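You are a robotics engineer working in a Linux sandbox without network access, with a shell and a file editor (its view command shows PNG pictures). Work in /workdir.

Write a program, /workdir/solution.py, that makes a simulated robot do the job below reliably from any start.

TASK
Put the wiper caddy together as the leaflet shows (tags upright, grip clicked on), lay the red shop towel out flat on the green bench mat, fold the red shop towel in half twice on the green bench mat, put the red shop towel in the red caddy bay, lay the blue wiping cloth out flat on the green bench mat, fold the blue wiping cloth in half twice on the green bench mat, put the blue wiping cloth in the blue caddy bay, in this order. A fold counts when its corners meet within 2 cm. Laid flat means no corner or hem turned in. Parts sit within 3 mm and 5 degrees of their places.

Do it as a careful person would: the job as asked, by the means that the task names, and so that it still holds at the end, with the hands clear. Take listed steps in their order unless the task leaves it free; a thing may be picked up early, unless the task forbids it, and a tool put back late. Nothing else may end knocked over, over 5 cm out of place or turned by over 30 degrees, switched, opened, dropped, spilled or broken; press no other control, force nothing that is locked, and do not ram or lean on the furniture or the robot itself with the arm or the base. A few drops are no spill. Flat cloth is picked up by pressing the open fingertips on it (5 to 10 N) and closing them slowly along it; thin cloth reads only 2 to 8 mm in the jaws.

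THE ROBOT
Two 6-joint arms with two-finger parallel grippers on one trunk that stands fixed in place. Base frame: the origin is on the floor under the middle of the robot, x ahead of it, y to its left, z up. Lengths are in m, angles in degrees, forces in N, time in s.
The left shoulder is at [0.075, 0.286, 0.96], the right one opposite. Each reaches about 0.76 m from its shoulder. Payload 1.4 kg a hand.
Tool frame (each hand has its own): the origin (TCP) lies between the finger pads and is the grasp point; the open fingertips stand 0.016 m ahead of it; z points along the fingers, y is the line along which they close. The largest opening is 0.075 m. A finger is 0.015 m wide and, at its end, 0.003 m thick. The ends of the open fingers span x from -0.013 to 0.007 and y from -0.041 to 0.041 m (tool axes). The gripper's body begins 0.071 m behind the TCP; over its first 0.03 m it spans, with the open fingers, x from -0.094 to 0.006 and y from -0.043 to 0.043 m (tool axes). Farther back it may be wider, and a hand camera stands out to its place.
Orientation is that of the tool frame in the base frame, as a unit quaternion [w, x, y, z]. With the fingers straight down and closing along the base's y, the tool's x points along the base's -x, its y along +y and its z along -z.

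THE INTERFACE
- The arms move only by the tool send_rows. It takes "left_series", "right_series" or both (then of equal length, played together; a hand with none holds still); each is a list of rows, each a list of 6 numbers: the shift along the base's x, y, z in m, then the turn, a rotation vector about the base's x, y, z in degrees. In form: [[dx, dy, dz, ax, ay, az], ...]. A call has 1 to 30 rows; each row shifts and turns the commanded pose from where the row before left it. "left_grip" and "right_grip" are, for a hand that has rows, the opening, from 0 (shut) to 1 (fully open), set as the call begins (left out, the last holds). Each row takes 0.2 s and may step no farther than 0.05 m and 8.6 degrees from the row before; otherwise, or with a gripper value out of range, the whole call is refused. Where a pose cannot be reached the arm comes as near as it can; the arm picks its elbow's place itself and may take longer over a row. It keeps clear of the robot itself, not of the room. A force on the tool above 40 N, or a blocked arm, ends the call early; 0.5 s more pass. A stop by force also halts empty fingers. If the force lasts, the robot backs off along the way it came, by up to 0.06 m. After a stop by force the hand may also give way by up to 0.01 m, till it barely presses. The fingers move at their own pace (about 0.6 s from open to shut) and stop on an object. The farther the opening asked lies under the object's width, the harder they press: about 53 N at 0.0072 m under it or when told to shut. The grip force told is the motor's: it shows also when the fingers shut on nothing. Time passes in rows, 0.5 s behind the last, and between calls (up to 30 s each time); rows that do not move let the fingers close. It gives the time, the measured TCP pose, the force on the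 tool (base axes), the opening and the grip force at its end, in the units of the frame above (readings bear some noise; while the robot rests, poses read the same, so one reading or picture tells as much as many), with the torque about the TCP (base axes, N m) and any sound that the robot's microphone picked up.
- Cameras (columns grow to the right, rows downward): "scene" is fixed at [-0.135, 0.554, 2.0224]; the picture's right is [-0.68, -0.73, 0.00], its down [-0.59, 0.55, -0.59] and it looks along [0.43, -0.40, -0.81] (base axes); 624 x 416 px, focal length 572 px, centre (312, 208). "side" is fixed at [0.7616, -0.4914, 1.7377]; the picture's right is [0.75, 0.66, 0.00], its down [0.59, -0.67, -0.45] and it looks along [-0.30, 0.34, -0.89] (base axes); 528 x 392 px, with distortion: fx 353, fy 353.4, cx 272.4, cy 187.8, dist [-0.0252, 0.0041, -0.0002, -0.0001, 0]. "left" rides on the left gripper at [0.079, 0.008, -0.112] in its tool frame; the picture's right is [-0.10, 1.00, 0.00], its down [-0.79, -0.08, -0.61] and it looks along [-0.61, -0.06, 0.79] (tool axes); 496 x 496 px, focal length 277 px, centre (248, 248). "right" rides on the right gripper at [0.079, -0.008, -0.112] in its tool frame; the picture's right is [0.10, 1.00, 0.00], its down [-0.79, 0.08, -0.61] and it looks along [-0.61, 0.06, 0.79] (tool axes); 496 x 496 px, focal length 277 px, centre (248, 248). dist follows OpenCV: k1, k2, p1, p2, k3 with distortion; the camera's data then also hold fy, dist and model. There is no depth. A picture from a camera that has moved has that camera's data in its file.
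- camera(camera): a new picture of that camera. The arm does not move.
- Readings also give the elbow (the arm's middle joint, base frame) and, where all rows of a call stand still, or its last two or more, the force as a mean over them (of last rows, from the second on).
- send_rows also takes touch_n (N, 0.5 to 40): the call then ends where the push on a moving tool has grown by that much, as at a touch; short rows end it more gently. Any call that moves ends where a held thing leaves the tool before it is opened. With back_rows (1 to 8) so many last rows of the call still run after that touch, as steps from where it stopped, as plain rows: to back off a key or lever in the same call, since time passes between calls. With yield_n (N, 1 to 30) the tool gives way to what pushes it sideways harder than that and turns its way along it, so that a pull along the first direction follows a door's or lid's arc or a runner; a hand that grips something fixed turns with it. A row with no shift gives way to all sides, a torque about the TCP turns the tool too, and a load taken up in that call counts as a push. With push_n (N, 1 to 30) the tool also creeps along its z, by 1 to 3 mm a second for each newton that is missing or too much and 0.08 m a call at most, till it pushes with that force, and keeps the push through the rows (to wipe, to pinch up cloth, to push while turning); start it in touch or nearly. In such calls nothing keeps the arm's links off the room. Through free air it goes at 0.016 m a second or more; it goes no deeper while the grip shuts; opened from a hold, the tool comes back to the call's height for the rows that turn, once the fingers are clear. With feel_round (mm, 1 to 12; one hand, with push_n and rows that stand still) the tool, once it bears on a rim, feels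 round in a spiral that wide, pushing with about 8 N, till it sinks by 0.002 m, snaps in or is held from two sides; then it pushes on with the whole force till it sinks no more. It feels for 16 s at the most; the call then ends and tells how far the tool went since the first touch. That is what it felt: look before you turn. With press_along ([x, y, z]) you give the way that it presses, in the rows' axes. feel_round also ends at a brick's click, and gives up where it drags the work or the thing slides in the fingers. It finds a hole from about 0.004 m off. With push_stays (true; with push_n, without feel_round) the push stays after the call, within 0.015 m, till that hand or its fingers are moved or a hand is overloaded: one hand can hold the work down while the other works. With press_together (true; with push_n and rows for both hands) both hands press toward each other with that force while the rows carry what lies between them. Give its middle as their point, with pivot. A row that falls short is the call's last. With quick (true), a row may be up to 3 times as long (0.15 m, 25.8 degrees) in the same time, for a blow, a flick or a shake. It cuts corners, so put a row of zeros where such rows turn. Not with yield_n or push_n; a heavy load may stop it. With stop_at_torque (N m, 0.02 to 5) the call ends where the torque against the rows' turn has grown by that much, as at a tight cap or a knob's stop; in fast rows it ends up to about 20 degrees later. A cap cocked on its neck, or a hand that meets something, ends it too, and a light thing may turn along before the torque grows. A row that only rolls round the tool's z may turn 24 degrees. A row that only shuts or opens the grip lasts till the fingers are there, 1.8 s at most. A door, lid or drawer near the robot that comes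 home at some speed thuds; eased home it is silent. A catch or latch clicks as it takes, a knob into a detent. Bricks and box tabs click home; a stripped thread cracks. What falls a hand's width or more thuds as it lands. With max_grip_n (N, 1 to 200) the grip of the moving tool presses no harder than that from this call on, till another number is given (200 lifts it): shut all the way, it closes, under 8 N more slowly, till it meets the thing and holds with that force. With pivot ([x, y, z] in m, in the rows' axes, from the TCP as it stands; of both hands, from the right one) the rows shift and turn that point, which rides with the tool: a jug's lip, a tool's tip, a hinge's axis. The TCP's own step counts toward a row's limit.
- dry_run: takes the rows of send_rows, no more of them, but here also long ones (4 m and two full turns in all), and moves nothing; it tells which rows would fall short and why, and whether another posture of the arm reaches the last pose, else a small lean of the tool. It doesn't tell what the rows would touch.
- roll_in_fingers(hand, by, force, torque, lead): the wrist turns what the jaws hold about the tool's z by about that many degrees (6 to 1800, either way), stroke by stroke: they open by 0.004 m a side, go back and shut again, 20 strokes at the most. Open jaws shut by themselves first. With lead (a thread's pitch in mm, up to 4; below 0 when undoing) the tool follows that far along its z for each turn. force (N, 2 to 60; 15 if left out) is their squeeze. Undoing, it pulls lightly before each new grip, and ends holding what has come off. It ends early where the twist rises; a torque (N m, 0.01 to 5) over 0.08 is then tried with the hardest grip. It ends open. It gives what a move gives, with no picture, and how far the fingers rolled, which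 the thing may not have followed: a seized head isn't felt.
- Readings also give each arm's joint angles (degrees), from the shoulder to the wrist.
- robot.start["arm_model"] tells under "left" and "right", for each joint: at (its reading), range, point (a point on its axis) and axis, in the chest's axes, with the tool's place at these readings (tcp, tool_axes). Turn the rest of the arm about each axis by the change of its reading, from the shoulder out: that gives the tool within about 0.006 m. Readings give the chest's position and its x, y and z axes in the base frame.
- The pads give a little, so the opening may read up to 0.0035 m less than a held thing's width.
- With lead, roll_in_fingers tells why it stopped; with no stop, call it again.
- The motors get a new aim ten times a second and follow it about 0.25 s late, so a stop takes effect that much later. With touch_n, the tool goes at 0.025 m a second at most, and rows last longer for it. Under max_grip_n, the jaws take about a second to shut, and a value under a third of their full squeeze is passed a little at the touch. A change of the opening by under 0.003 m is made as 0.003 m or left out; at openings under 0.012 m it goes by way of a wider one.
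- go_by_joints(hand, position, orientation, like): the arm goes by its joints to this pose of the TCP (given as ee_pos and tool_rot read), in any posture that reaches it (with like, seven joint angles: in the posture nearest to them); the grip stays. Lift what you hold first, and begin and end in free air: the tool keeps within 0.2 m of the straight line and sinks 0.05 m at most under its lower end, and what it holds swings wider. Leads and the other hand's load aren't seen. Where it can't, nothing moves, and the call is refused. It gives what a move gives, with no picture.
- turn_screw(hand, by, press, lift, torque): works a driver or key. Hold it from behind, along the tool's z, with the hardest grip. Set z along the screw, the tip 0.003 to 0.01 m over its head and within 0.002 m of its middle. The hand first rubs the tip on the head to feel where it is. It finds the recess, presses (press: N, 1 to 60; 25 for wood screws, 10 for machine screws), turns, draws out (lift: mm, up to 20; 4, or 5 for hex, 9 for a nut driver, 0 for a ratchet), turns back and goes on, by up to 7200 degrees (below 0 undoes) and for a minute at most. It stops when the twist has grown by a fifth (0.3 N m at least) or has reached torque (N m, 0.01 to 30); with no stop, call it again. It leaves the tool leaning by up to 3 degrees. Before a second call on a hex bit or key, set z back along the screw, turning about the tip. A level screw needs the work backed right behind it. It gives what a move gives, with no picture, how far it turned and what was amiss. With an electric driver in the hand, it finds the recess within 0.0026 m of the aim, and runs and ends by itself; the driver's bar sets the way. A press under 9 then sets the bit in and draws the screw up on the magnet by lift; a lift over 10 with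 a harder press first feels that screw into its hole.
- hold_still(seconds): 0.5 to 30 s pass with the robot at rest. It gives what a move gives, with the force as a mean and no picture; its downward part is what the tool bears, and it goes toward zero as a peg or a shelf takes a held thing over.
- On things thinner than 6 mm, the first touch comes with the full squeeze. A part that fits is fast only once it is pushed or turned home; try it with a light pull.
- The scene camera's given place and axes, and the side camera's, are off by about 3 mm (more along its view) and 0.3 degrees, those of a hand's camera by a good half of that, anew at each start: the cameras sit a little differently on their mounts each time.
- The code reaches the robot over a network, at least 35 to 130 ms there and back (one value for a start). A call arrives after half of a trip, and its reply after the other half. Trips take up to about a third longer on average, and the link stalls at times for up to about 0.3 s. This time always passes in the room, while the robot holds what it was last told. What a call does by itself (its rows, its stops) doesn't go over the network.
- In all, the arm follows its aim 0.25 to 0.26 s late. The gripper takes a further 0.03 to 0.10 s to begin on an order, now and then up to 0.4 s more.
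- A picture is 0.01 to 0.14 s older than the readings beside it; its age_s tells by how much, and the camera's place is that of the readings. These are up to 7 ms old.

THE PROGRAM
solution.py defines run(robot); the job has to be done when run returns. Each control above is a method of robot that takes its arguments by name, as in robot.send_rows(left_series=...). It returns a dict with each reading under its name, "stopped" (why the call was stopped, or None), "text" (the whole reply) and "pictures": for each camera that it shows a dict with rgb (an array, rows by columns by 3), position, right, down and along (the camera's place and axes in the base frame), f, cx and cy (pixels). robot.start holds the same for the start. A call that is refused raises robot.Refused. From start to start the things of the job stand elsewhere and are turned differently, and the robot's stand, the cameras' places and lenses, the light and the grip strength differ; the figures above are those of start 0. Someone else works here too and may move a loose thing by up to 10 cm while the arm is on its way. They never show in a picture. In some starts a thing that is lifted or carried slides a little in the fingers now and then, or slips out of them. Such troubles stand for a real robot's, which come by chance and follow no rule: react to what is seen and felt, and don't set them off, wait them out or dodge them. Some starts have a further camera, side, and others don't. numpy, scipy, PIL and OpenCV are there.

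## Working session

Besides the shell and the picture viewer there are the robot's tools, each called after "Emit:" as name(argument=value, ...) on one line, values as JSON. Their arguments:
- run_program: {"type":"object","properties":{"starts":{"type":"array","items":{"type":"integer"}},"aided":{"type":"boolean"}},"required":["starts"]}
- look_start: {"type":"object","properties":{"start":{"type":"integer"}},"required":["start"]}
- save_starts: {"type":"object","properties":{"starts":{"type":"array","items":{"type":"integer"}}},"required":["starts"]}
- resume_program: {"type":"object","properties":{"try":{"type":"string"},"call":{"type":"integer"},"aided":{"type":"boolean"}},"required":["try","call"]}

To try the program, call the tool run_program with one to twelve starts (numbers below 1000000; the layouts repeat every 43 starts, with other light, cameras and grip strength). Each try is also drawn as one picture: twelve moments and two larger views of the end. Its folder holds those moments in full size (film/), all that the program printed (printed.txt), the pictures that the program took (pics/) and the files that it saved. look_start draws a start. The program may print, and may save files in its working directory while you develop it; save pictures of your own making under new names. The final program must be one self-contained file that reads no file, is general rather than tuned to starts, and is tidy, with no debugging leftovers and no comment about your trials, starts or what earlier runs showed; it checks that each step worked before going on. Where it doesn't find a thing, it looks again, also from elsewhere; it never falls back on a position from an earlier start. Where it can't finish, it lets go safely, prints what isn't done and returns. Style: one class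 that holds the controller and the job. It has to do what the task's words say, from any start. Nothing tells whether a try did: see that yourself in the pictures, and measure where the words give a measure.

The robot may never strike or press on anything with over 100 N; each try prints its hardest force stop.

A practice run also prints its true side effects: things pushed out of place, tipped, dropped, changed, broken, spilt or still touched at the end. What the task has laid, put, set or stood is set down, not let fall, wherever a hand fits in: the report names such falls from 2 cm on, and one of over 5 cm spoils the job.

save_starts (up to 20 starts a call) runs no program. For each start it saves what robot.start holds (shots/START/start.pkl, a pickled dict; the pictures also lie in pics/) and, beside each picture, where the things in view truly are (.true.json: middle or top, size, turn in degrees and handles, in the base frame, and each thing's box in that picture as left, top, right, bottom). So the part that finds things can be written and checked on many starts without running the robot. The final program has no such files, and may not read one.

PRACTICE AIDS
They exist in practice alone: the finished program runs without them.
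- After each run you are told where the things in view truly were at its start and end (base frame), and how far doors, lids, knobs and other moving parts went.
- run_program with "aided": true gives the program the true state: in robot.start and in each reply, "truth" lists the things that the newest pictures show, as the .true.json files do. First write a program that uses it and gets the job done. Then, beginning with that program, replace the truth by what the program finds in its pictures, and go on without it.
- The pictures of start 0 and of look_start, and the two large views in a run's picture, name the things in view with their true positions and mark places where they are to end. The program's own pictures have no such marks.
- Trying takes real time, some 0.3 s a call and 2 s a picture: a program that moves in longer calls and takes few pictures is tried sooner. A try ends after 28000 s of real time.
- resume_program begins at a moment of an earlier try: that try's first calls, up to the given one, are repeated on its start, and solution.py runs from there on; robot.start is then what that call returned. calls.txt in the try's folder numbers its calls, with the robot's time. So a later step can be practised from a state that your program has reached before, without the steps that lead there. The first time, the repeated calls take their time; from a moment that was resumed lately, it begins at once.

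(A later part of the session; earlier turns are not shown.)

```bash
cd /workdir && cat src/20_core.py
```

```text
class CaddyJob:
    """The controller for both arms, and the job that it does with them."""

    def __init__(self, robot):
        self.robot = robot
        self.reading = robot.start
        self.bench = (BENCH_HEIGHT * Z, np.eye(3))
        self.caddy = self.leaflet = None
        self.parts = {}
        self.overview = []
        self.command = {hand: self.read_pose(hand) for hand in HANDS}
        self.joints = {hand: arm_joints(hand, self.command[hand])[0] for hand in HANDS}
        self.play = {hand: np.zeros(6) for hand in HANDS}
        self.error = {hand: np.zeros(len(ERROR_SPREAD)) for hand in HANDS}
        self.doubt = {hand: np.diag(ERROR_SPREAD ** 2) for hand in HANDS}
        self.mount_shift = {hand: np.zeros(3) for hand in HANDS}
        self.mount = {hand: compose(inverse(self.read_pose(hand)), self.given_camera(robot.start['pictures'][hand]))
                      for hand in HANDS}
        self.gains = dict.fromkeys(robot.start['pictures'])
        self.fixed = {name: None for name in robot.start['pictures'] if name not in HANDS}

    # ------------------------------------------------------------ where the hands are

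    def read_pose(self, hand):
        """The tool's pose in the base frame as the motors tell it."""
        w, x, y, z = self.reading[hand + '_tool_rot']
        return np.array(self.reading[hand + '_ee_pos'], float), Rotation.from_quat([x, y, z, w]).as_matrix()

    def to_bench(self, hand, pose):
        """Where the tool truly is when the motors read this pose."""
        error = error_terms(hand, pose, self.play[hand]) @ self.error[hand]
        return compose(inverse(self.bench), nudged(pose, error))

    def to_motors(self, hand, pose, rounds=2):
        """What the motors read when the tool truly has this pose."""
        read = true = compose(self.bench, pose)
        for _ in range(rounds):
            read = nudged(true, -error_terms(hand, read, self.play[hand]) @ self.error[hand])
        return read

    def pose(self, hand):
        return self.to_bench(hand, self.read_pose(hand))

    def aim(self, hand):
        return self.to_bench(hand, self.command[hand])

    def opening(self, hand):
        return self.reading[hand + '_opening']

    def shoulder(self, hand):
        return carried(inverse(self.bench), ARM_FOOT * [1, SIDE[hand], 1])

    def bearing(self, hand, point):
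        return heading(point - self.shoulder(hand))

    def room(self, hand, pose):
        """The least room, in degrees, that a joint has left at this pose."""
        return np.degrees(arm_joints(hand, self.to_motors(hand, pose, 1))[1])

    def within_reach(self, hand, pose, room=2.0, ahead=0.0):
        """The pose, leaning toward or away from the shoulder as little as the arm needs,
        about the point that lies so far ahead of the TCP."""
        read = self.to_motors(hand, pose, 1)
        axis = np.radians(toward(self.bearing(hand, pose[0] - pose[1] @ WRIST_TO_TCP) - 90))
        best = -np.inf, 0
        for lean in sorted(range(-40, 91, 2), key=abs):
            leaning = nudged(read, np.r_[0, 0, 0, lean * self.bench[1] @ axis], carried(read, ahead * Z))
            left = np.degrees(arm_joints(hand, leaning)[1])
            if left >= min(room, best[0] + 0.5):
                best = left, lean
            if left >= room:
                break
        return nudged(pose, np.r_[0, 0, 0, best[1] * axis], carried(pose, ahead * Z))

    def balls(self, hand, pose):
        centres, radii = arm_balls(hand, compose(self.bench, pose))
        return carried(inverse(self.bench), centres), radii

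    def trunk_gap(self, hand, pose):
        centres, radii = arm_balls(hand, compose(self.bench, pose))
        return (np.maximum(centres[:, 0] - TRUNK_FRONT, centres[:, 2] - TRUNK_TOP) - radii)[:len(HAND_BALLS) + 2].min()

    def pushing(self, hand, pose, force):
        """The command under which the soft joints hold this pose while the fingertips exert the force."""
        axes, points, tool = arm_axes(hand, arm_joints(hand, self.to_motors(hand, pose))[0])
        give = np.cross(axes, carried(tool, FINGERTIP * Z) - points) @ (self.bench[1] @ force) / JOINT_STIFFNESS
        return self.to_bench(hand, nudged(tool, give @ np.c_[np.cross(axes, tool[0] - points), axes]))

    def arm_gap(self, poses):
        """The least distance between the two arms; a hand that is not named stays where it is."""
        return ball_gap(*[self.balls(hand, poses.get(hand) or self.pose(hand)) for hand in HANDS])

    def clear_of_each_other(self, poses):
        """The poses, leaning apart about their fingertips as little as the arms need."""
        for lean in range(0, 50, 2):
            leaning = {hand: nudged(pose, np.r_[0, 0, 0, np.radians(lean) * toward(-90 - 75 * SIDE[hand])],
                                    carried(pose, FINGERTIP * Z)) for hand, pose in poses.items()}
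            if self.arm_gap(leaning) > 0.012:
                return leaning
        return poses

    def reach_down(self, hand, point, yaw=None, room=4.0):
        """The most upright pose at a point; the yaw follows the arm unless it is given."""
        point = np.asarray(point, float)
        yaw = self.bearing(hand, point) if yaw is None else yaw
        return self.within_reach(hand, (point, hand_rotation(yaw)), room)

    def tips(self, hand):
        return carried(self.pose(hand), FINGERTIP * Z)

    def tips_pose(self, hand, point, rotation):
        """A pose with the fingertips at a point, as near the rotation as the arm can reach."""
        return self.within_reach(hand, (point - FINGERTIP * rotation[:, 2], rotation), 4.0, FINGERTIP)

    # ------------------------------------------------------------ moving

    def send(self, paths, openings=None, **options):
        """Run the hands through poses given as the motors read them; tells whether they got through."""
        count = len(next(iter(paths.values())))
        for part in np.array_split(np.arange(count), -(-count // 30)):
            poses = {hand: [self.command[hand]] + [path[i] for i in part] for hand, path in paths.items()}
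            arguments = dict(options)
            for hand, path in poses.items():
                arguments[hand + '_series'] = [np.r_[b[0] - a[0], np.degrees(to_rotvec(b[1] @ a[1].T))].tolist()
                                               for a, b in zip(path, path[1:])]
            for hand, width in (openings or {}).items():
                arguments[hand + '_grip'] = float(np.clip(width / FULL_OPENING, 0, 1))
            self.note(self.robot.send_rows(**arguments))
            short = re.search(r'\brows? (\d+)', self.reading['text'])
            for hand, path in poses.items():
                if 'lies on the row' in self.reading['text']:
                    line = [nudged(a, share * np.r_[b[0] - a[0], to_rotvec(b[1] @ a[1].T)])
                            for a, b in zip(path, path[1:]) for share in np.linspace(0, 1, 21)]
                    self.command[hand] = min(line, key=lambda pose: length(pose[0] - self.reading[hand + '_ee_pos']))
                elif self.reading['stopped'] or hand + ' hand out of reach' in self.reading['text']:
                    self.command[hand] = self.read_pose(hand)
                else:
                    self.command[hand] = path[min(int(short.group(1)), len(part))] if short else path[-1]
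            if self.reading['stopped'] or short:
                return False
        return True

    def note(self, reading):
        """Take in a reading, and follow on which side of its backlash each joint lies."""
        self.reading = reading
        for hand in HANDS:
            q = arm_joints(hand, self.read_pose(hand))[0]
            self.play[hand] = np.clip(self.play[hand] + (q - self.joints[hand]) / 0.004, -1, 1)
            self.joints[hand] = q

    def wrist_state(self, hand, pose):
        """Swing and yaw of a pose, the yaw counted so that the wrist never has to pass its stop."""
        swing, yaw = swing_and_yaw(pose[1])
        middle = self.bearing(hand, pose[0] - pose[1] @ WRIST_TO_TCP)
        return np.r_[np.degrees(swing), middle + wrap(yaw - middle)]

    def move(self, goals, speed=0.2, spin=38.0, openings=None, rest=0, **options):
        """Move each hand in straight lines to its pose, or through its list of poses."""
        routes = {hand: [self.aim(hand)] + (goal if isinstance(goal, list) else [goal]) for hand, goal in goals.items()}
        paths = {hand: [] for hand in routes}
        for leg in range(len(next(iter(routes.values()))) - 1):
            ends = {hand: [np.r_[pose[0], self.wrist_state(hand, pose)] for pose in route[leg:leg + 2]]
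                    for hand, route in routes.items()}
            seconds = max(max(length(b[:3] - a[:3]) / speed, length(b[3:] - a[3:]) / spin) for a, b in ends.values())
            rows = int(seconds / 0.2 + 0.98) or 1
            for row in range(rows):
                poses = {}
                for hand, (a, b) in ends.items():
                    state = a + (b - a) * (row + 1) / rows
                    rotation = from_rotvec(np.radians(state[3:6])) @ hand_rotation(state[6])
                    out = (state[:3] - self.shoulder(hand)) * [1, 1, 0]
                    position = state[:3] + max(0, NEAREST_REACH - length(out)) * unit(out)
                    poses[hand] = self.within_reach(hand, (position, rotation), 1.0)
                for hand, pose in self.clear_of_each_other(poses).items():
                    paths[hand].append(self.inside_stops(hand, self.to_motors(hand, pose)))
        paths = self.subdivided(paths, 3 if options.get('quick') else 1)
        return self.send({hand: path + path[-1:] * rest for hand, path in paths.items()}, openings, **options)

    @staticmethod
    def inside_stops(hand, pose):
        q, room = arm_joints(hand, pose)
        return pose if room >= 0 else arm_axes(hand, np.clip(q, *JOINT_RANGE.T))[2]

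    def move_on(self, goals, **options):
        """A short move that allows for how far each tool now trails its command."""
        trail = {hand: twist_between(self.pose(hand), self.aim(hand)) for hand in goals}
        return self.move({hand: [nudged(pose, trail[hand]) for pose in (goal if isinstance(goal, list) else [goal])]
                          for hand, goal in goals.items()}, **options)

    def subdivided(self, paths, allowance):
        """The paths with further rows put in wherever a step is too long for one."""
        last = {hand: self.command[hand] for hand in paths}
        finer = {hand: [] for hand in paths}
        for poses in zip(*paths.values()):
            steps = {hand: np.r_[pose[0] - last[hand][0], to_rotvec(pose[1] @ last[hand][1].T)]
                     for hand, pose in zip(paths, poses)}
            rows = 1 + int(max(max(length(s[:3]) / 0.049, length(s[3:]) / 0.148) for s in steps.values()) / allowance)
            for hand, step in steps.items():
                finer[hand] += [nudged(last[hand], step * (row + 1) / rows) for row in range(rows)]
                last[hand] = finer[hand][-1]
        return finer

    def shift(self, hands, shift, **options):
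        return self.move({hand: shifted(self.aim(hand), shift) for hand in hands}, **options)

    def set_fingers(self, openings, rows=1, **options):
        return self.send({hand: [self.command[hand]] * rows for hand in openings}, openings, **options)

    def park_pose(self, hand):
        return self.reach_down(hand, at_height(self.shoulder(hand) + 0.24 * toward(35 * SIDE[hand]), 0.25))

    def park(self, *hands):
        self.move({hand: self.park_pose(hand) for hand in hands})

    # ------------------------------------------------------------ seeing

    @staticmethod
    def given_camera(picture):
        axes = np.array([picture['right'], picture['down'], picture['along']], float).T
        return np.array(picture['position'], float), Rotation.from_matrix(axes).as_matrix()

    def make_view(self, name, picture):
        """A picture with its colour masks and the best known place of its camera."""
        lens = picture.get('dist')
        if self.gains[name] is None:
            self.gains[name] = white_balance(picture['rgb'])
        image = picture['rgb'].astype(np.float32) * (1 if self.gains[name] is None else self.gains[name])
        view = {'name': name, 'image': image, **colour_masks(image),
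                'focus': np.array([picture['f'], picture.get('fy', picture['f'])], float),
                'centre': np.array([picture['cx'], picture['cy']], float) - 0.5,
                'lens': np.zeros(2) if lens is None else np.array(lens[:2], float)}
        if name in HANDS:
            view['tool'] = self.to_bench(name, compose(self.given_camera(picture), inverse(self.mount[name])))
            view['camera'] = compose(view['tool'], shifted(self.mount[name], self.mount_shift[name]))
        else:
            view['camera'] = self.fixed[name] or compose(inverse(self.bench), self.given_camera(picture))
        balls = [ball for hand in HANDS if hand != name for ball in zip(*self.balls(hand, self.pose(hand)))]
        view['clear'] = 1 - hidden_pixels(view, self.opening(name) if name in HANDS else 0, balls)
        return view

    def picture(self, name):
        return self.make_view(name, self.robot.camera(camera=name)['pictures'][name])

    def look(self, hand):
        """A picture from a hand, placed by the mat and the caddy in it; the arm's error is learnt from that."""
        view = self.picture(hand)
        if length(self.read_pose(hand)[0] - self.command[hand][0]) > 0.016:
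            self.command[hand] = self.read_pose(hand)
        terms = error_terms(hand, self.read_pose(hand), self.play[hand])
        terms = np.kron(np.eye(2), self.bench[1].T) @ terms
        covariance = terms @ self.doubt[hand] @ terms.T + np.diag(POSE_NOISE ** 2)
        twist, information = self.register(view, view['tool'][0], covariance)
        view['tool'] = nudged(view['tool'], twist)
        spread = self.doubt[hand] @ terms.T
        self.error[hand] = self.error[hand] + spread @ np.linalg.solve(covariance, twist)
        gain = np.linalg.solve(np.eye(6) + information @ covariance, information)
        self.doubt[hand] = self.doubt[hand] - spread @ ((gain + gain.T) / 2) @ spread.T
        return view

    def open_edges(self, view, colour):
        """The outline points of a colour that the caddy's walls and parts do not cause."""
        pixels = outline_points(view, view[colour])
        if self.caddy is None or not len(pixels):
            return pixels
        parts = covered(view, [box_corners(place, PART_SIZE[name]) for name, place in self.parts.items()])
        pixels = pixels[sample(parts, pixels) == 0]
        at_rim = carried(inverse(self.caddy), on_plane(view, pixels, CADDY_TOP))[:, :2]
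        outside = (abs(at_rim) - CADDY_HALF).max(1)
        return pixels[outside > 0.015] if colour == 'green' else pixels[outside < -0.012]

    def register(self, view, about, covariance):
        """Fit the camera's place, and the caddy's, to the edges of the mat and the bays' coloured floors."""
        edges = {colour: self.open_edges(view, colour) for colour in ('green', 'red', 'blue')}

        def misfit(x):
            camera = nudged(view['camera'], x[:6], about)
            off = [rectangle_misfit(view, edges['green'], camera, (MAT_TOP * Z, np.eye(3)), MAT_HALF)]
            for colour in BAY_X if self.caddy else ():
                caddy = nudged(self.caddy, np.array([x[6], x[7], 0, 0, 0, x[8]]))
                patch = compose(caddy, (np.array([BAY_X[colour], 0, PATCH_TOP]), np.eye(3)))
                off.append(rectangle_misfit(view, edges[colour], camera, patch, PATCH_HALF) + 0.2)
            return np.concatenate(off)

        joint = np.diag(np.r_[np.zeros(6), 0.002, 0.002, 0.01] ** 2)
        joint[:6, :6] = covariance
        widest = max(4.0, 1.5 * view['focus'][0] * np.sqrt(np.diag(covariance)[3:].max()))
        scales = np.r_[np.geomspace(widest, 0.7, int(4 * np.log(widest / 0.7))), 0.7]
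        x, information, off = robust_fit(misfit, joint, scales)
        view['support'] = int((abs(off) < 1).sum())
        view['caddy moved'] = np.sign(abs(off[len(edges['green']):]) - 1.5).sum() > 25
        if view['support'] < 40:
            return np.zeros(6), np.zeros((6, 6))
        view['camera'] = nudged(view['camera'], x[:6], about)
        if self.caddy:
            self.caddy = nudged(self.caddy, np.array([x[6], x[7], 0, 0, 0, x[8]]))
        loose = information[6:, 6:] + np.linalg.inv(joint[6:, 6:])
        return x[:6], information[:6, :6] - information[:6, 6:] @ np.linalg.solve(loose, information[6:, :6])

    @staticmethod
    def match_rectangles(views, rectangles, low, high, yaws):
        """The level pose that best lays coloured rectangles (colour, x of the middle, half size)
        over what the views show, and the share of them that is seen."""
        step = 0.006
        grid = level_grid(low, high, step, PATCH_TOP)
        seen = {colour: np.max([sample(view[colour], project(view, grid)) for view in views], 0).astype(np.float32)
                for colour, _, _ in rectangles}
        around = level_grid([-0.27, -0.27], [0.271, 0.271], step, 0.0)
        best = None
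        for yaw in yaws:
            score = 0
            for colour, middle, half in rectangles:
                off = (abs((around @ turn(Z, yaw))[..., :2] - [middle, 0]) - half).max(-1)
                kernel = (off < 0) - 0.5 * ((off >= 0) & (off < 0.025))
                score = score + cv2.filter2D(seen[colour], -1, kernel / (off < 0).sum(), borderType=cv2.BORDER_CONSTANT)
            if best is None or score.max() > best[0]:
                best = score.max(), at_height(grid.reshape(-1, 3)[score.argmax()], 0.0), turn(Z, yaw)
        return best[1:], best[0] / len(rectangles)

    def find_mat(self):
        """Set the bench frame on the green mat."""
        views = [self.picture(name) for name in self.fixed]
        for attempt in range(4):
            mat, share = self.match_rectangles(views, [('green', 0.0, MAT_HALF)], (0.0, -0.9), (1.0, 0.9), range(-42, 43, 3))
            if share > 0.75:
                break
            hand = HANDS[attempt % 2]
            self.move({hand: self.reach_down(hand, [0.35, 0.1 * SIDE[hand] * (attempt // 2 * 2 + 1), 0.36])})
            views.append(self.picture(hand))
            self.park(hand)
        else:
            raise RuntimeError('the green mat is not to be seen')
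        edges = [outline_points(view, view['green'], 2) for view in views]

        def place(x):
            return nudged(mat, np.array([x[0], x[1], 0, 0, 0, x[2]]))

        def misfit(x):
            return np.concatenate([rectangle_misfit(view, pixels, view['camera'], shifted(place(x), MAT_TOP * Z), MAT_HALF)
                                   for view, pixels in zip(views, edges)])

        self.bench = compose(self.bench, place(robust_fit(misfit, np.diag([0.02, 0.02, 0.05]) ** 2, [8, 6, 4, 4])[0]))

    def find_caddy(self):
        """Find the caddy by the coloured floors of its bays; gives a view of it."""
        bays = [(colour, x, PATCH_HALF) for colour, x in BAY_X.items()]
        for target in ((0.02, -0.25, 0), (0.1, -0.36, 0), (0.0, -0.14, 0)):
            self.fly({'right': self.view_pose('right', target, 0.46, 0, 14)})
            self.caddy = None
            caddy, share = self.match_rectangles([self.look('right')], bays, (-0.35, -0.7), (0.45, 0.7), range(-180, 180, 4))
            if share > 0.6:
                self.caddy = caddy
                return self.look('right')
        raise RuntimeError('the caddy is not to be seen')

    def view_pose(self, hand, target, distance, yaw=None, slant=8.0):
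        """A pose from which the hand's camera sees the target clear of the fingers, slant degrees off plumb."""
        target = np.asarray(target, float)
        yaw = self.bearing(hand, target) if yaw is None else yaw
        sight = turn(Y, -14) @ Z
        for lean in sorted(range(-45, 70, 3), key=abs):
            rotation = turn(toward(self.bearing(hand, target) - 90), lean) @ hand_rotation(yaw, slant - 14)
            pose = target - rotation @ (distance * sight + self.mount[hand][0]), rotation
            if self.room(hand, pose) > 3 and length((pose[0] - self.shoulder(hand))[:2]) > NEAREST_REACH + 0.02:
                return pose
        return self.reach_down(hand, target + (distance - 0.1) * Z)

    def calibrate(self):
        """Find the mat and the caddy, and learn each arm's and each camera's error from pictures of them."""
        self.park(*HANDS)
        self.find_mat()
        views = []
        for hand in HANDS:
            ahead = self.bearing(hand, np.zeros(3))
            for target, distance, yaw, slant in (((0, 0, 0), 0.46, 0, 14), ((0.02, 0, 0), 0.36, 55, 14),
                                                 ((-0.03, 0, 0), 0.34, -55, 14), ((0, 0.12 * SIDE[hand], 0), 0.36, 0, 35)):
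                self.move({hand: self.view_pose(hand, target, distance, ahead + yaw, slant)})
                views.append(self.look(hand))
            if hand == 'left':
                self.park(hand)
        views = [views[0], views[4], self.find_caddy()]
        self.park('right')
        for name in self.fixed:
            view = self.picture(name)
            caddy = self.caddy
            self.register(view, view['camera'][0], np.diag([0.012] * 3 + [0.008] * 3) ** 2)
            self.fixed[name], self.caddy = view['camera'], caddy
            views.append(view)
        self.leaflet = search_leaflet(views)
```

```bash
cd /workdir && cat src/15_parts.py src/30_assembly.py src/40_cloth.py
```

```text
# ---------------------------------------------------------------- the caddy's parts

def prism(outline, half_depth):
    return np.vstack([np.add(outline, half_depth), np.subtract(outline, half_depth)])


def part_pieces(name, hidden=0.0):
    """The prisms by whose outlines a part is known, without what its lowest stretch hides.
    A part's frame has its origin under the part's middle and x along it."""
    if name == 'divider':
        return [prism([(x0, 0, z0), (x1, 0, z1)], 0.0025 * Y) for x0, z0, x1, z1 in
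                ((-0.035, 0.084, 0.035, 0.084), (-0.096, 0.046, -0.05, 0.07), (0.05, 0.07, 0.096, 0.046))]
    if name == 'grip':
        half = np.array([(0, 0.008, 0), (0, 0.012, 0.0205), (0, 0.008, 0.026)])
        return [prism(np.r_[half, half[::-1] * [1, -1, 1]], 0.045 * X)]
    return [prism([(-0.03, 0, hidden), (0.03, 0, hidden), (0.03, 0, 0.07), (-0.03, 0, 0.07)], 0.002 * Y)]


def part_tone(name, view):
    """An image in which the part stands out from what is around it by about 1."""
    if name not in view:
        r, g, b = np.moveaxis(cv2.GaussianBlur(view['image'], (0, 0), 0.8) + 25, 2, 0)
        view[name] = {'divider': 4 * np.log(g), 'grip': -1.5 * np.log(np.max([r, g, b], 0)),
                      'red tag': 1.4 * np.log(r / g), 'blue tag': 1.4 * np.log(b / r)}[name]
    return view[name]


def outline_match(name, pieces, views, poses, reach):
    """For many poses (an array of positions, one of rotations): how well the views show the part's outline there."""
    total, seen = 0, 0.15
    for view in views:
        tone, clear = part_tone(name, view), view['clear'].astype(np.float32)
        contrasts, shown, weights = [], [], []
        for piece in pieces:
            corners = project(view, poses[0][:, None] + piece @ poses[1].transpose(0, 2, 1))
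            rings = np.arange(len(piece)).reshape(2, -1)
            first = corners[:, np.r_[rings.ravel(), rings[0]]]
            along = corners[:, np.r_[np.roll(rings, 1, 1).ravel(), rings[1]]] - first
            normal = unit(along[..., ::-1] * [1, -1])
            beside = normal @ corners.transpose(0, 2, 1) - (normal * first).sum(-1, keepdims=True)
            outward = (beside.max(-1) < 0.01) * 1.0 - (beside.min(-1) > -0.01)
            points = first + along * np.linspace(0.1, 0.9, 5)[:, None, None, None]
            step = reach * outward[..., None] * normal
            contrasts.append(np.tanh(sample(tone, points - step) - sample(tone, points + step)))
            shown.append(sample(clear, points + 2 * step) * sample(clear, points - 2 * step))
            weights.append(np.sqrt(length(along)) * abs(outward))
        weights = np.hstack(weights)
        weights = np.dstack(shown) * weights / (5 * weights.sum(1, keepdims=True) + 1e-9)
        total, seen = total + (np.dstack(contrasts) * weights).sum((0, 2)), seen + weights.sum((0, 2))
    return total / seen


def fit_part(name, pieces, views, pose, spread):
    """The pose near the given one that matches the views best, and the match. The spread tells how
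    far it may be off, as shifts along and turns about the part's own axes."""
    random = np.random.default_rng(0)
    middle, covariance = np.zeros(6), np.diag(np.square(spread))
    for reach in np.r_[np.linspace(3, 1.5, 6), [1.5] * 4]:
        twists = random.multivariate_normal(middle, covariance, 200, check_valid='ignore')
        poses = carried(pose, twists[:, :3]), pose[1] @ Rotation.from_rotvec(twists[:, 3:]).as_matrix()
        match = outline_match(name, pieces, views, poses, reach)
        best = np.argsort(0.002 * ((twists / np.maximum(spread, 1e-5)) ** 2).sum(1) - match)[:20]
        middle, covariance = twists[best].mean(0), np.cov(twists[best].T) + 0.15 * covariance
    return compose(pose, (middle[:3], from_rotvec(middle[3:]))), match[best].mean()


def fit_standing_part(name, views, pose):
    pieces = part_pieces(name, STAND_DEPTH)
    return fit_part(name, pieces, views, pose, [0.003, 0.003, 0, 0, 0, 0.006 / PART_SIZE[name][0]])


def search_part(name, views, places):
    """The pose, upright at one of the places, at which the views show the part best, and the match."""
    pieces = part_pieces(name, STAND_DEPTH)
    inner = np.vstack([0.6 * piece + 0.4 * piece.mean(0) for piece in pieces])
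    widest = np.ones([15 if name == 'divider' else 81] * 2, np.uint8)
    lacks = [view['clear'] * (1 - np.tanh(cv2.dilate(cv2.morphologyEx(part_tone(name, view), cv2.MORPH_TOPHAT, widest), disc(2))))
             for view in views]

    def promise(points):
        lack = np.max([sample(image, project(view, points)) for view, image in zip(views, lacks)], 0)
        return (1 - lack) * np.any([sample(view['clear'], project(view, points)) for view in views], 0)

    places = places[np.argsort(-promise(places + pieces[0].mean(0)))[:2500]]
    leads = []
    for yaw in np.arange(0, 180, 0.7 / PART_SIZE[name][0]):
        likely = places[np.argsort(-promise(places[:, None] + inner @ turn(Z, -yaw)).mean(1))[:400]]
        match = outline_match(name, pieces, views, (likely, turn(Z, yaw)[None]), 2.5)
        leads.append((match.max(), (likely[match.argmax()], turn(Z, yaw))))
    leads.sort(key=lambda lead: -lead[0])
    return max((fit_standing_part(name, views, pose) for _, pose in leads[:4]), key=lambda fit: fit[1])


def search_leaflet(views):
    """The pose of the leaflet, which leans back beyond the mat: the middle of its lower edge, with z up along it."""
    _, width, height = LEAFLET_SIZE
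    sheet = [prism([(0, -width / 2, 0), (0, width / 2, 0), (0, width / 2, height), (0, -width / 2, height)], 0.001 * X)]
    places = level_grid((0.17, -0.25), (0.42, 0.25), 0.008, 0.001).reshape(-1, 3)
    rotations = [turn(Z, yaw) @ turn(Y, LEAFLET_LEAN) for yaw in range(-24, 25, 2)]
    match = np.array([outline_match('divider', sheet, views, (places, rotation[None]), 4.0) for rotation in rotations])
    rotation, place = np.unravel_index(match.argmax(), match.shape)
    return places[place], rotations[rotation]

    # ------------------------------------------------------------ finding and taking the parts

    def gap_to_things(self, hand, pose, opening, but=None):
        """The least distance from a hand to the caddy and the parts, and from all but its fingers to the bench."""
        centres, radii = (values[6:] for values in self.balls(hand, pose))
        jaws = jaw_points(pose, opening)
        boxes = [(compose(self.caddy, (np.array(foot), np.eye(3))), size) for foot, size in CADDY_WALLS]
        boxes += [(self.leaflet, LEAFLET_SIZE)] + [(place, PART_SIZE[name]) for name, place in self.parts.items() if name != but]
        return min((centres[:, 2] - radii).min(),
                   *(min(box_gap(jaws, *box).min(), (box_gap(centres, *box) - radii).min()) for box in boxes))

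    def fly(self, goals, height=0.15, **options):
        """Move the hands to their poses over the top of everything on the bench."""
        return self.move({hand: [(at_height(position, max(position[2], height)), rotation)
                                 for position, rotation in (self.aim(hand), goal)] + [goal]
                          for hand, goal in goals.items()}, **options)

    def find_part(self, name):
        """Search the bench for a part, and make sure of it from close by; gives the close views."""
        places = level_grid((-0.18, -0.66), (0.45, 0.2), 0.004, PART_FOOT[name]).reshape(-1, 3)
        places = places[(abs(carried(inverse(self.caddy), places)[:, :2]) - CADDY_HALF).max(1) > 0.01]
        for attempt in range(4):
            if attempt or not self.overview:
                self.overview = []
                for target, yaw in (((0.2, -0.08, 0), 20), ((0.25, -0.35, 0), -5), ((0.15, -0.48, 0), -45), ((-0.04, -0.5, 0), -75)):
                    self.fly({'right': self.view_pose('right', target, 0.4, yaw + 12 * attempt, 26)}, openings={'right': 0.0})
                    self.overview.append(self.look('right'))
            place = search_part(name, self.overview, places)[0]
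            views = self.inspect_part(name, place)
            if views:
                return views
            if attempt:
                places = places[length(places - place[0]) > 0.03]
        raise RuntimeError(f'the {name} is not to be found standing on the bench')

    def inspect_part(self, name, place):
        """Fix a part's pose from two close views; gives them, or None if the part is not there."""
        views = []
        top = carried(place, PART_SIZE[name][2] * Z)
        for off in (-45, 15):
            self.fly({'right': self.view_pose('right', top, 0.24, self.bearing('right', top) + off, 28)}, openings={'right': 0.03})
            views.append(self.look('right'))
        near = level_grid(place[0] - 0.012, place[0] + 0.012, 0.003, PART_FOOT[name]).reshape(-1, 3)
        place, match = search_part(name, views, near)
        say('INSPECT', name, match, place[0], heading(place[1][:, 0]))
        if match < PART_MATCH:
            return None
        self.parts[name] = place
        return views

    def plan_grasp(self, name):
        """The right hand's most upright pose, and its opening, for taking a part across its thickness."""
        place, size = self.parts[name], PART_SIZE[name]
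        if name == 'grip':
            choices = itertools.product(range(-24, 65, 4), range(-32, 33, 4), (0, 15, -15, 30, -30, 42, -42, 54, -54), (0, 0.015, 0.028))
        else:
            choices = itertools.product(range(-24, 67, 3), [0], range(-15, 16, 5), (0, 0.008, 0.015))
        choices = sorted(choices, key=lambda c: np.hypot(c[0], 1.5 * c[1]) + abs(c[2]) + 700 * c[3])
        for (lean, roll, skew, nearer), way in itertools.product(choices, (0, 180)):
            rotation = turn(Z, way + skew) @ turn(X, roll) @ hand_rotation(0, lean)
            overlap = {'grip': 0.009 + 0.012 * rotation[2, 2] ** 4, 'divider': 0.034}.get(name, 0.027)
            tips = at_height(0.006 * rotation[:, 2] - nearer * toward(way), size[2] - overlap)
            pose = compose(place, (tips - FINGERTIP * rotation[:, 2], rotation))
            if arm_joints('right', compose(self.bench, pose))[1] < -0.12:
                continue
            path = [pose, shifted(pose, 0.03 * Z), shifted(pose, -0.02 * pose[1][:, 2])]
            if min(self.room('right', p) for p in path) > 3:
                opening = next((width for width in np.arange(size[1] + 0.015, FULL_OPENING, 0.004)
                                if box_gap(jaw_points(pose, width), place, size).min() > 0.003), None)
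                if opening and all(self.gap_to_things('right', p, opening, name) > 0.003 for p in path):
                    say('GRASP', name, lean, roll, skew, nearer, way, round(opening, 3))
                    return pose, opening
        raise RuntimeError(f'the {name} is out of reach')

    def holds_part(self, name):
        return -0.0036 < self.opening('right') - PART_SIZE[name][1] < 0.006

    def take_part(self, name, views, wary):
        """Grasp a part and lift it clear; gives its pose in the right hand, or None if that failed.
        When wary, the hand stays off unless its last look shows the part still there."""
        grasp, opening = self.plan_grasp(name)
        back = -grasp[1][:, 2]
        self.fly({'right': shifted(grasp, 0.02 * back + 0.035 * Z)}, openings={'right': opening}, max_grip_n=200)
        views = views + [self.look('right')]
        planned = self.parts[name]
        say('LAST', fit_standing_part(name, views[-1:], planned)[1])
        if wary and fit_standing_part(name, views[-1:], planned)[1] < PART_MATCH / 2:
            return None
        place = fit_standing_part(name, views, planned)[0]
        grasp = compose(place, compose(inverse(planned), grasp))
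        self.move({'right': shifted(grasp, 0.02 * back + 0.012 * Z)}, speed=0.06)
        self.move_on({'right': grasp}, speed=0.04)
        held = compose(inverse(self.pose('right')), place)
        self.set_fingers({'right': 0.0})
        self.report(name)
        if self.holds_part(name) and abs(held[1][1, 0]) < 0.35:
            if self.shift(['right'], 0.035 * Z, speed=0.05) and self.holds_part(name):
                del self.parts[name]
                return held
        self.set_fingers({'right': self.opening('right') + 0.015})
        self.shift(['right'], 0.02 * back + 0.03 * Z, speed=0.08)
        return None

    def set_on_mat(self, name, held):
        """Set the part in the right hand down on the mat, where it can be taken from straight above."""
        place = np.array([-0.01, -0.04, MAT_TOP]), turn(Z, heading((self.aim('right')[1] @ held[1])[:, 0]))
        pose = compose(place, inverse(held))
        self.fly({'right': shifted(pose, 0.012 * Z)})
        self.move_on({'right': shifted(pose, -0.002 * Z)}, speed=0.03)
        self.set_fingers({'right': PART_SIZE[name][1] + 0.014})
        self.shift(['right'], -0.04 * pose[1][:, 2], speed=0.08)
        self.parts[name] = place

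    # ------------------------------------------------------------ putting the caddy together

    def seat_of(self, name):
        """Where a part belongs."""
        position, yaw = PART_SEAT[name]
        return compose(self.caddy, (np.array(position), turn(Z, yaw)))

    def held_for(self, place, held):
        """How the hand holds a part, counted that way round in which it best reaches a place with it."""
        across = np.sign(held[1][1, 1]) * Y
        held = held[0] * [1, 0, 1], from_rotvec(np.cross(held[1][:, 1], across)) @ held[1]
        return max((compose(held, (np.zeros(3), turn(Z, way))) for way in (0, 180)),
                   key=lambda held: self.room('right', compose(place, inverse(held))))

    def show_part(self, name, held):
        """Hold a part over the mat, and give its pose in the hand as both hands' cameras show it."""
        place = np.array([0.04, -0.07, 0.025]), np.eye(3)
        held = self.held_for(place, held)
        self.fly({'right': compose(place, inverse(held)), 'left': self.view_pose('left', place[0], 0.36, -70, 50)}, CARRY_HEIGHT)
        views = [self.look(hand) for hand in HANDS]
        self.park('left')
        tool = views[1]['tool']
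        fits = [fit_part(name, part_pieces(name), views, compose(tool, held), np.array([0.003 * k, 0.001, 0.003 * k, 0.01, 0.04 * k, 0.01]))
                for k in (1, 3)]
        say('INHAND', name, [round(float(f[1]), 2) for f in fits], *[((compose(inverse(compose(tool, held)), f[0])[0] * 1000).round(1), np.degrees(to_rotvec(compose(tool, held)[1].T @ f[0][1])).round(1)) for f in fits])
        place, match = fits[int(fits[1][1] > fits[0][1] + 0.04)]
        return compose(inverse(tool), place) if match > PART_MATCH - 0.1 else held

    def fit_in(self, name, held):
        """Carry the part in the right hand to its seat and put it in; tells whether it went in."""
        held = self.held_for(self.seat_of(name), held)
        corner, mouth = PART_SIZE[name][0] / 2 * X, PART_MOUTH[name]

        def tool(along, aside, height, rise=0.0):
            tilt = from_rotvec(rise / PART_SIZE[name][0] * Y)
            return compose(compose(self.seat_of(name), (corner + [along, aside, height] - tilt @ corner, tilt)), inverse(held))

        def offset():
            return carried(inverse(self.seat_of(name)), compose(self.pose('right'), held)[0])

        def down_to(height):
            off = offset()
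            return self.holds_part(name) and off[2] < height and abs(off[1]) < 0.0045 and abs(off[0]) < 0.0065

        self.fly({'right': tool(0, 0, mouth + 0.025)}, CARRY_HEIGHT)
        if not self.holds_part(name):
            return False
        self.parts[name] = compose(self.pose('right'), held)
        moved = self.look('right')['caddy moved']
        del self.parts[name]
        if moved:
            return False
        self.report(name, held)
        if name == 'grip':
            self.move({'right': tool(0, 0, mouth + 0.01)}, speed=0.05)
            self.move_on({'right': tool(0, 0, mouth + 0.003)}, speed=0.03)
            self.report(name, held)
            self.move_on({'right': tool(0, 0, mouth - 0.009)}, speed=0.03)
            self.report(name, held)
            rim = offset()[2]
            for along in (0, 0.0025, -0.0025, 0.005, -0.005):
                if not down_to(mouth - 0.005) and self.holds_part(name):
                    self.move({'right': [tool(along, 0.003, rim + 0.003), tool(along, 0.003, rim - 0.003),
                                         tool(along, -0.006, rim - 0.005), tool(along, 0.001, rim - 0.012)]}, speed=0.02)
                    self.report(name, held)
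            went_in = down_to(mouth - 0.005) and self.push_home(shifted(self.pose('right'), -offset()[2] * Z))
            self.report(name, held)
        else:
            lead, wall = (0.0035, 0.0) if name == 'divider' else (0.006, 0.005)
            self.move({'right': tool(-lead, wall, mouth + 0.011, 0.012)}, speed=0.05)
            self.move_on({'right': tool(-lead, wall, mouth + 0.005, 0.012)}, speed=0.03)
            self.report(name, held)
            self.move_on({'right': [tool(-lead, -wall, mouth + 0.005, 0.012), tool(-lead, -wall, mouth - 0.006, 0.012),
                                    tool(0.005, -wall, mouth - 0.006, 0.012), tool(0.004, -wall, mouth - 0.008),
                                    tool(0, 0, mouth - 0.014)]}, speed=0.02, spin=8)
            self.report(name, held)
            lowest = next(h for h in np.arange(-0.003, mouth, 0.002) if self.gap_to_things('right', tool(0, 0, h), 0.01) > 0.001)
            went_in = down_to(mouth - 0.007) and self.move({'right': tool(0, 0, lowest)}, speed=0.03) and down_to(max(lowest, 0) + 0.007)
            self.report(name, held)
        if not went_in:
            self.move({'right': tool(0, 0, mouth + 0.02)}, speed=0.04)
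        return went_in

    def push_home(self, pose):
        """Push straight down from a pose, ever harder, until a click is heard; tells whether it was."""
        for force in (14, 22, 30):
            self.move({'right': self.pushing('right', pose, -force * Z)}, speed=0.04, rest=1)
            clicked = bool(re.search(r'heard:.*(snap|click)', self.reading['text']))
            if clicked or self.reading['stopped']:
                break
        self.move({'right': pose}, speed=0.08)
        return clicked

    def off_seat(self, name):
        """How far a part is seen to be from its seat, as a twist in the seat's axes; None if it is not seen there."""
        seat, views = self.seat_of(name), []
        top = carried(seat, PART_SIZE[name][2] * Z)
        for yaw, slant in ((65, 55), (95, 50)) if 'tag' in name else ((-35, 35), (35, 35)):
            self.fly({'right': self.view_pose('right', top, 0.24, yaw, slant)}, openings={'right': 0.03})
            views.append(self.look('right'))
        place, match = fit_part(name, part_pieces(name, 0.05), views, self.seat_of(name), np.array([0.002, 0.001, 0.005, 0.01, 0.05, 0.01]))
        off = compose(inverse(self.seat_of(name)), place)
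        say('SEAT', name, round(match, 2), (off[0] * 1000).round(1), np.degrees(to_rotvec(off[1])).round(1))
        return np.r_[off[0], to_rotvec(off[1])] if match > PART_MATCH - 0.1 else None

    def assemble(self, name):
        views = self.find_part(name)
        for attempt in range(7):
            held = self.take_part(name, views, attempt % 2 == 0)
            if held and (name != 'grip' or self.pose('right')[1][2, 2] < -0.998):
                self.mark('taken')
                for again in range(4):
                    if self.fit_in(name, held):
                        self.set_fingers({'right': PART_SIZE[name][1] + 0.012})
                        self.shift(['right'], 0.05 * Z, speed=0.08)
                        self.parts[name] = self.seat_of(name)
                        return self.off_seat(name)
                    if not self.holds_part(name):
                        raise RuntimeError('DROPPED ' + name)
                    self.find_caddy()
                    held = self.show_part(name, held)
            if held:
                self.set_on_mat(name, held)
            views = self.inspect_part(name, self.parts.pop(name))
            if not views:
                self.overview = []
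                views = self.find_part(name)

    # ------------------------------------------------------------ finding and pinching cloth

    def survey(self, colour):
        """The shape of a cloth on the mat, from both hands' cameras."""
        self.move({hand: self.within_reach(hand, (np.array([-0.13, 0.13 * SIDE[hand], 0.33]),
                                                  hand_rotation(-20 * SIDE[hand])), 4.0) for hand in HANDS},
                  openings=dict.fromkeys(HANDS, 0.0))
        return self.whole_cloth(colour, [self.look(hand) for hand in HANDS])

    def whole_cloth(self, colour, views):
        """The cloth's shape, with further looks at whatever part of it the views miss."""
        places = [(-0.08, 0.33), (0.17, 0.33), (0.0, 0.0), (0.05, 0.45), (0.2, 0.1)]
        for _ in range(5):
            cloth = cloth_shape(colour, views)
            if cloth and len(cloth['unseen']) < 4:
                break
            place = cloth['unseen'][len(cloth['unseen']) // 2] if cloth else places.pop(0)
            if cloth:
                place = place + 0.3 * (cloth['middle'] - place)
            hand = 'left' if place[1] > -0.02 else 'right'
            self.move({hand: self.view_pose(hand, at_height(place, 0), 0.4), OTHER[hand]: self.park_pose(OTHER[hand])})
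            views.append(self.look(hand))
        return cloth_shape(colour, views)

    @staticmethod
    def on_cloth(point, rotation):
        """The pose at which the fingertips' lowest edge lies on flat cloth at a point."""
        height = CLOTH_TOP + max(-0.007 * rotation[2, 0], 0.013 * rotation[2, 0])
        return at_height(point, height) - FINGERTIP * rotation[:, 2], rotation

    def stances(self, hand, choices, opening):
        """For choices of (cost, yaw, points): the ways to set both fingertips level on the cloth
        at those points, as (cost, poses, the arm's balls at each), cheapest first."""
        found = []
        for (cost, yaw, points), lean in itertools.product(choices, range(-10, 51, 10)):
            poses = [self.on_cloth(point, hand_rotation(yaw, lean)) for point in points]
            if arm_joints(hand, compose(self.bench, poses[0]))[1] > -0.2:
                room = min(self.room(hand, pose) for pose in poses)
                if room > 3:
                    found.append((cost + (lean / 22) ** 2 + max(0, 12 - room) / 10, poses))
        clear = ((cost, poses, [self.balls(hand, pose) for pose in poses])
                 for cost, poses in sorted(found, key=lambda stance: stance[0])
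                 if all(self.trunk_gap(hand, pose) > 0.035 and self.gap_to_things(hand, pose, opening) > 0.008 for pose in poses))
        return list(itertools.islice(clear, 45))

    def pinch_stances(self, hand, cloth, target, width, yaw=None):
        """The stances for pinching near a target, with the ridge along yaw if that is given."""
        first = self.bearing(hand, at_height(target, 0)) if yaw is None else yaw
        choices = []
        for off in range(-165, 181, 15):
            spot = pinch_spot(cloth, target, first + off, width)
            cost = length(spot - target) / 0.012 + abs(off) / 120 + (0 if yaw is None else abs(wrap(off, 180)) / 20)
            choices.append((cost, first + off, [spot]))
        return self.stances(hand, choices, width)

    @staticmethod
    def best_stance(stances):
        """Of each hand's stances the cheapest that keep the arms apart: their poses (None if there are none) and cost."""
        for chosen in sorted(itertools.product(*stances.values()), key=lambda chosen: sum(stance[0] for stance in chosen)):
            if len(chosen) == 1 or min(map(ball_gap, chosen[0][2], chosen[1][2])) > 0.03:
                return {hand: stance[1] for hand, stance in zip(stances, chosen)}, sum(stance[0] for stance in chosen)
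        return None, np.inf

    def stroke(self, lines, force=3.5):
        """Press the shut fingertips on the cloth at the start of each hand's line and slide it to the line's end."""
        stances = {}
        for hand, (start, end) in lines.items():
            ahead = self.bearing(hand, at_height(start, 0))
            points = [start, end, end + 0.015 * unit(end - start)]
            stances[hand] = self.stances(hand, [(abs(off) / 120, ahead + off, points) for off in range(-105, 106, 15)], 0.0)
        poses = self.best_stance(stances)[0]
        if poses is None:
            return False
        say('STROKE', {h: self.wrist_state(h, p[0]).round().tolist() for h, p in poses.items()}, lines)
        ways = {hand: unit(at_height(end - start, 0)) for hand, (start, end) in lines.items()}
        self.hover({hand: path[0] for hand, path in poses.items()}, 0.0)
        trail = {hand: self.aim(hand)[0] - self.pose(hand)[0] for hand in poses}
        self.press({hand: path[0] for hand, path in poses.items()}, force)
        self.move({hand: shifted(self.pushing(hand, path[1], force * (0.7 * ways[hand] - Z)), trail[hand])
                   for hand, path in poses.items()}, speed=0.06)
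        lack = {hand: np.clip((path[1][0] - self.pose(hand)[0]) @ ways[hand], 0, 0.015) for hand, path in poses.items()}
        if max(lack.values()) > 0.003:
            self.move({hand: shifted(self.aim(hand), lack[hand] * ways[hand]) for hand in poses}, speed=0.05)
        self.move({hand: [shifted(self.pose(hand), rise * Z) for rise in (0.012, 0.06)] for hand in poses}, speed=0.12)
        return True

    def hover(self, poses, opening):
        """Bring the hands to just above poses on the bench."""
        height = max(0.1, min(self.pose(hand)[0][2] for hand in poses) - 0.18)
        return self.move({hand: [shifted(pose, height * Z), shifted(pose, 0.014 * Z)] for hand, pose in poses.items()},
                         openings=dict.fromkeys(poses, opening), max_grip_n=200)

    def holds_cloth(self, hands):
        return all(self.opening(hand) > 0.0008 for hand in hands)

    def press(self, poses, force):
        """Set the fingertips down at the poses and press on the bench."""
        trail = {hand: self.aim(hand)[0] - self.pose(hand)[0] for hand in poses}
        return self.move({hand: [shifted(pose, trail[hand]), shifted(self.pushing(hand, pose, -force * Z), trail[hand])]
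                          for hand, pose in poses.items()}, speed=0.035)

    def pinch(self, poses, width):
        """Press the open fingertips on the cloth and close them; tells whether every hand has caught it."""
        height = max(0.1, min(self.pose(hand)[0][2] for hand in poses) - 0.18)
        route = {hand: [shifted(pose, height * Z), shifted(pose, 0.012 * Z)] for hand, pose in poses.items()}
        for attempt in range(3):
            if not self.move(route, openings=dict.fromkeys(route, width + 0.006 * attempt), max_grip_n=200):
                return False
            self.press({hand: poses[hand] for hand in route}, self.force)
            self.set_fingers(dict.fromkeys(route, 0.0), max_grip_n=self.squeeze)
            route = {hand: [shifted(pose, rise * Z) for rise in (0.02, 0.03, 0.012)]
                     for hand, pose in poses.items() if not self.holds_cloth([hand])}
            if not route:
                break
            self.move({hand: path[0] for hand, path in route.items()})
        self.move({hand: shifted(pose, 0.03 * Z) for hand, pose in poses.items()}, speed=0.1)
        return self.holds_cloth(poses)

    def let_go(self, hands, width=0.03):
        self.set_fingers(dict.fromkeys(hands, width))
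        self.shift(hands, 0.08 * Z)
```

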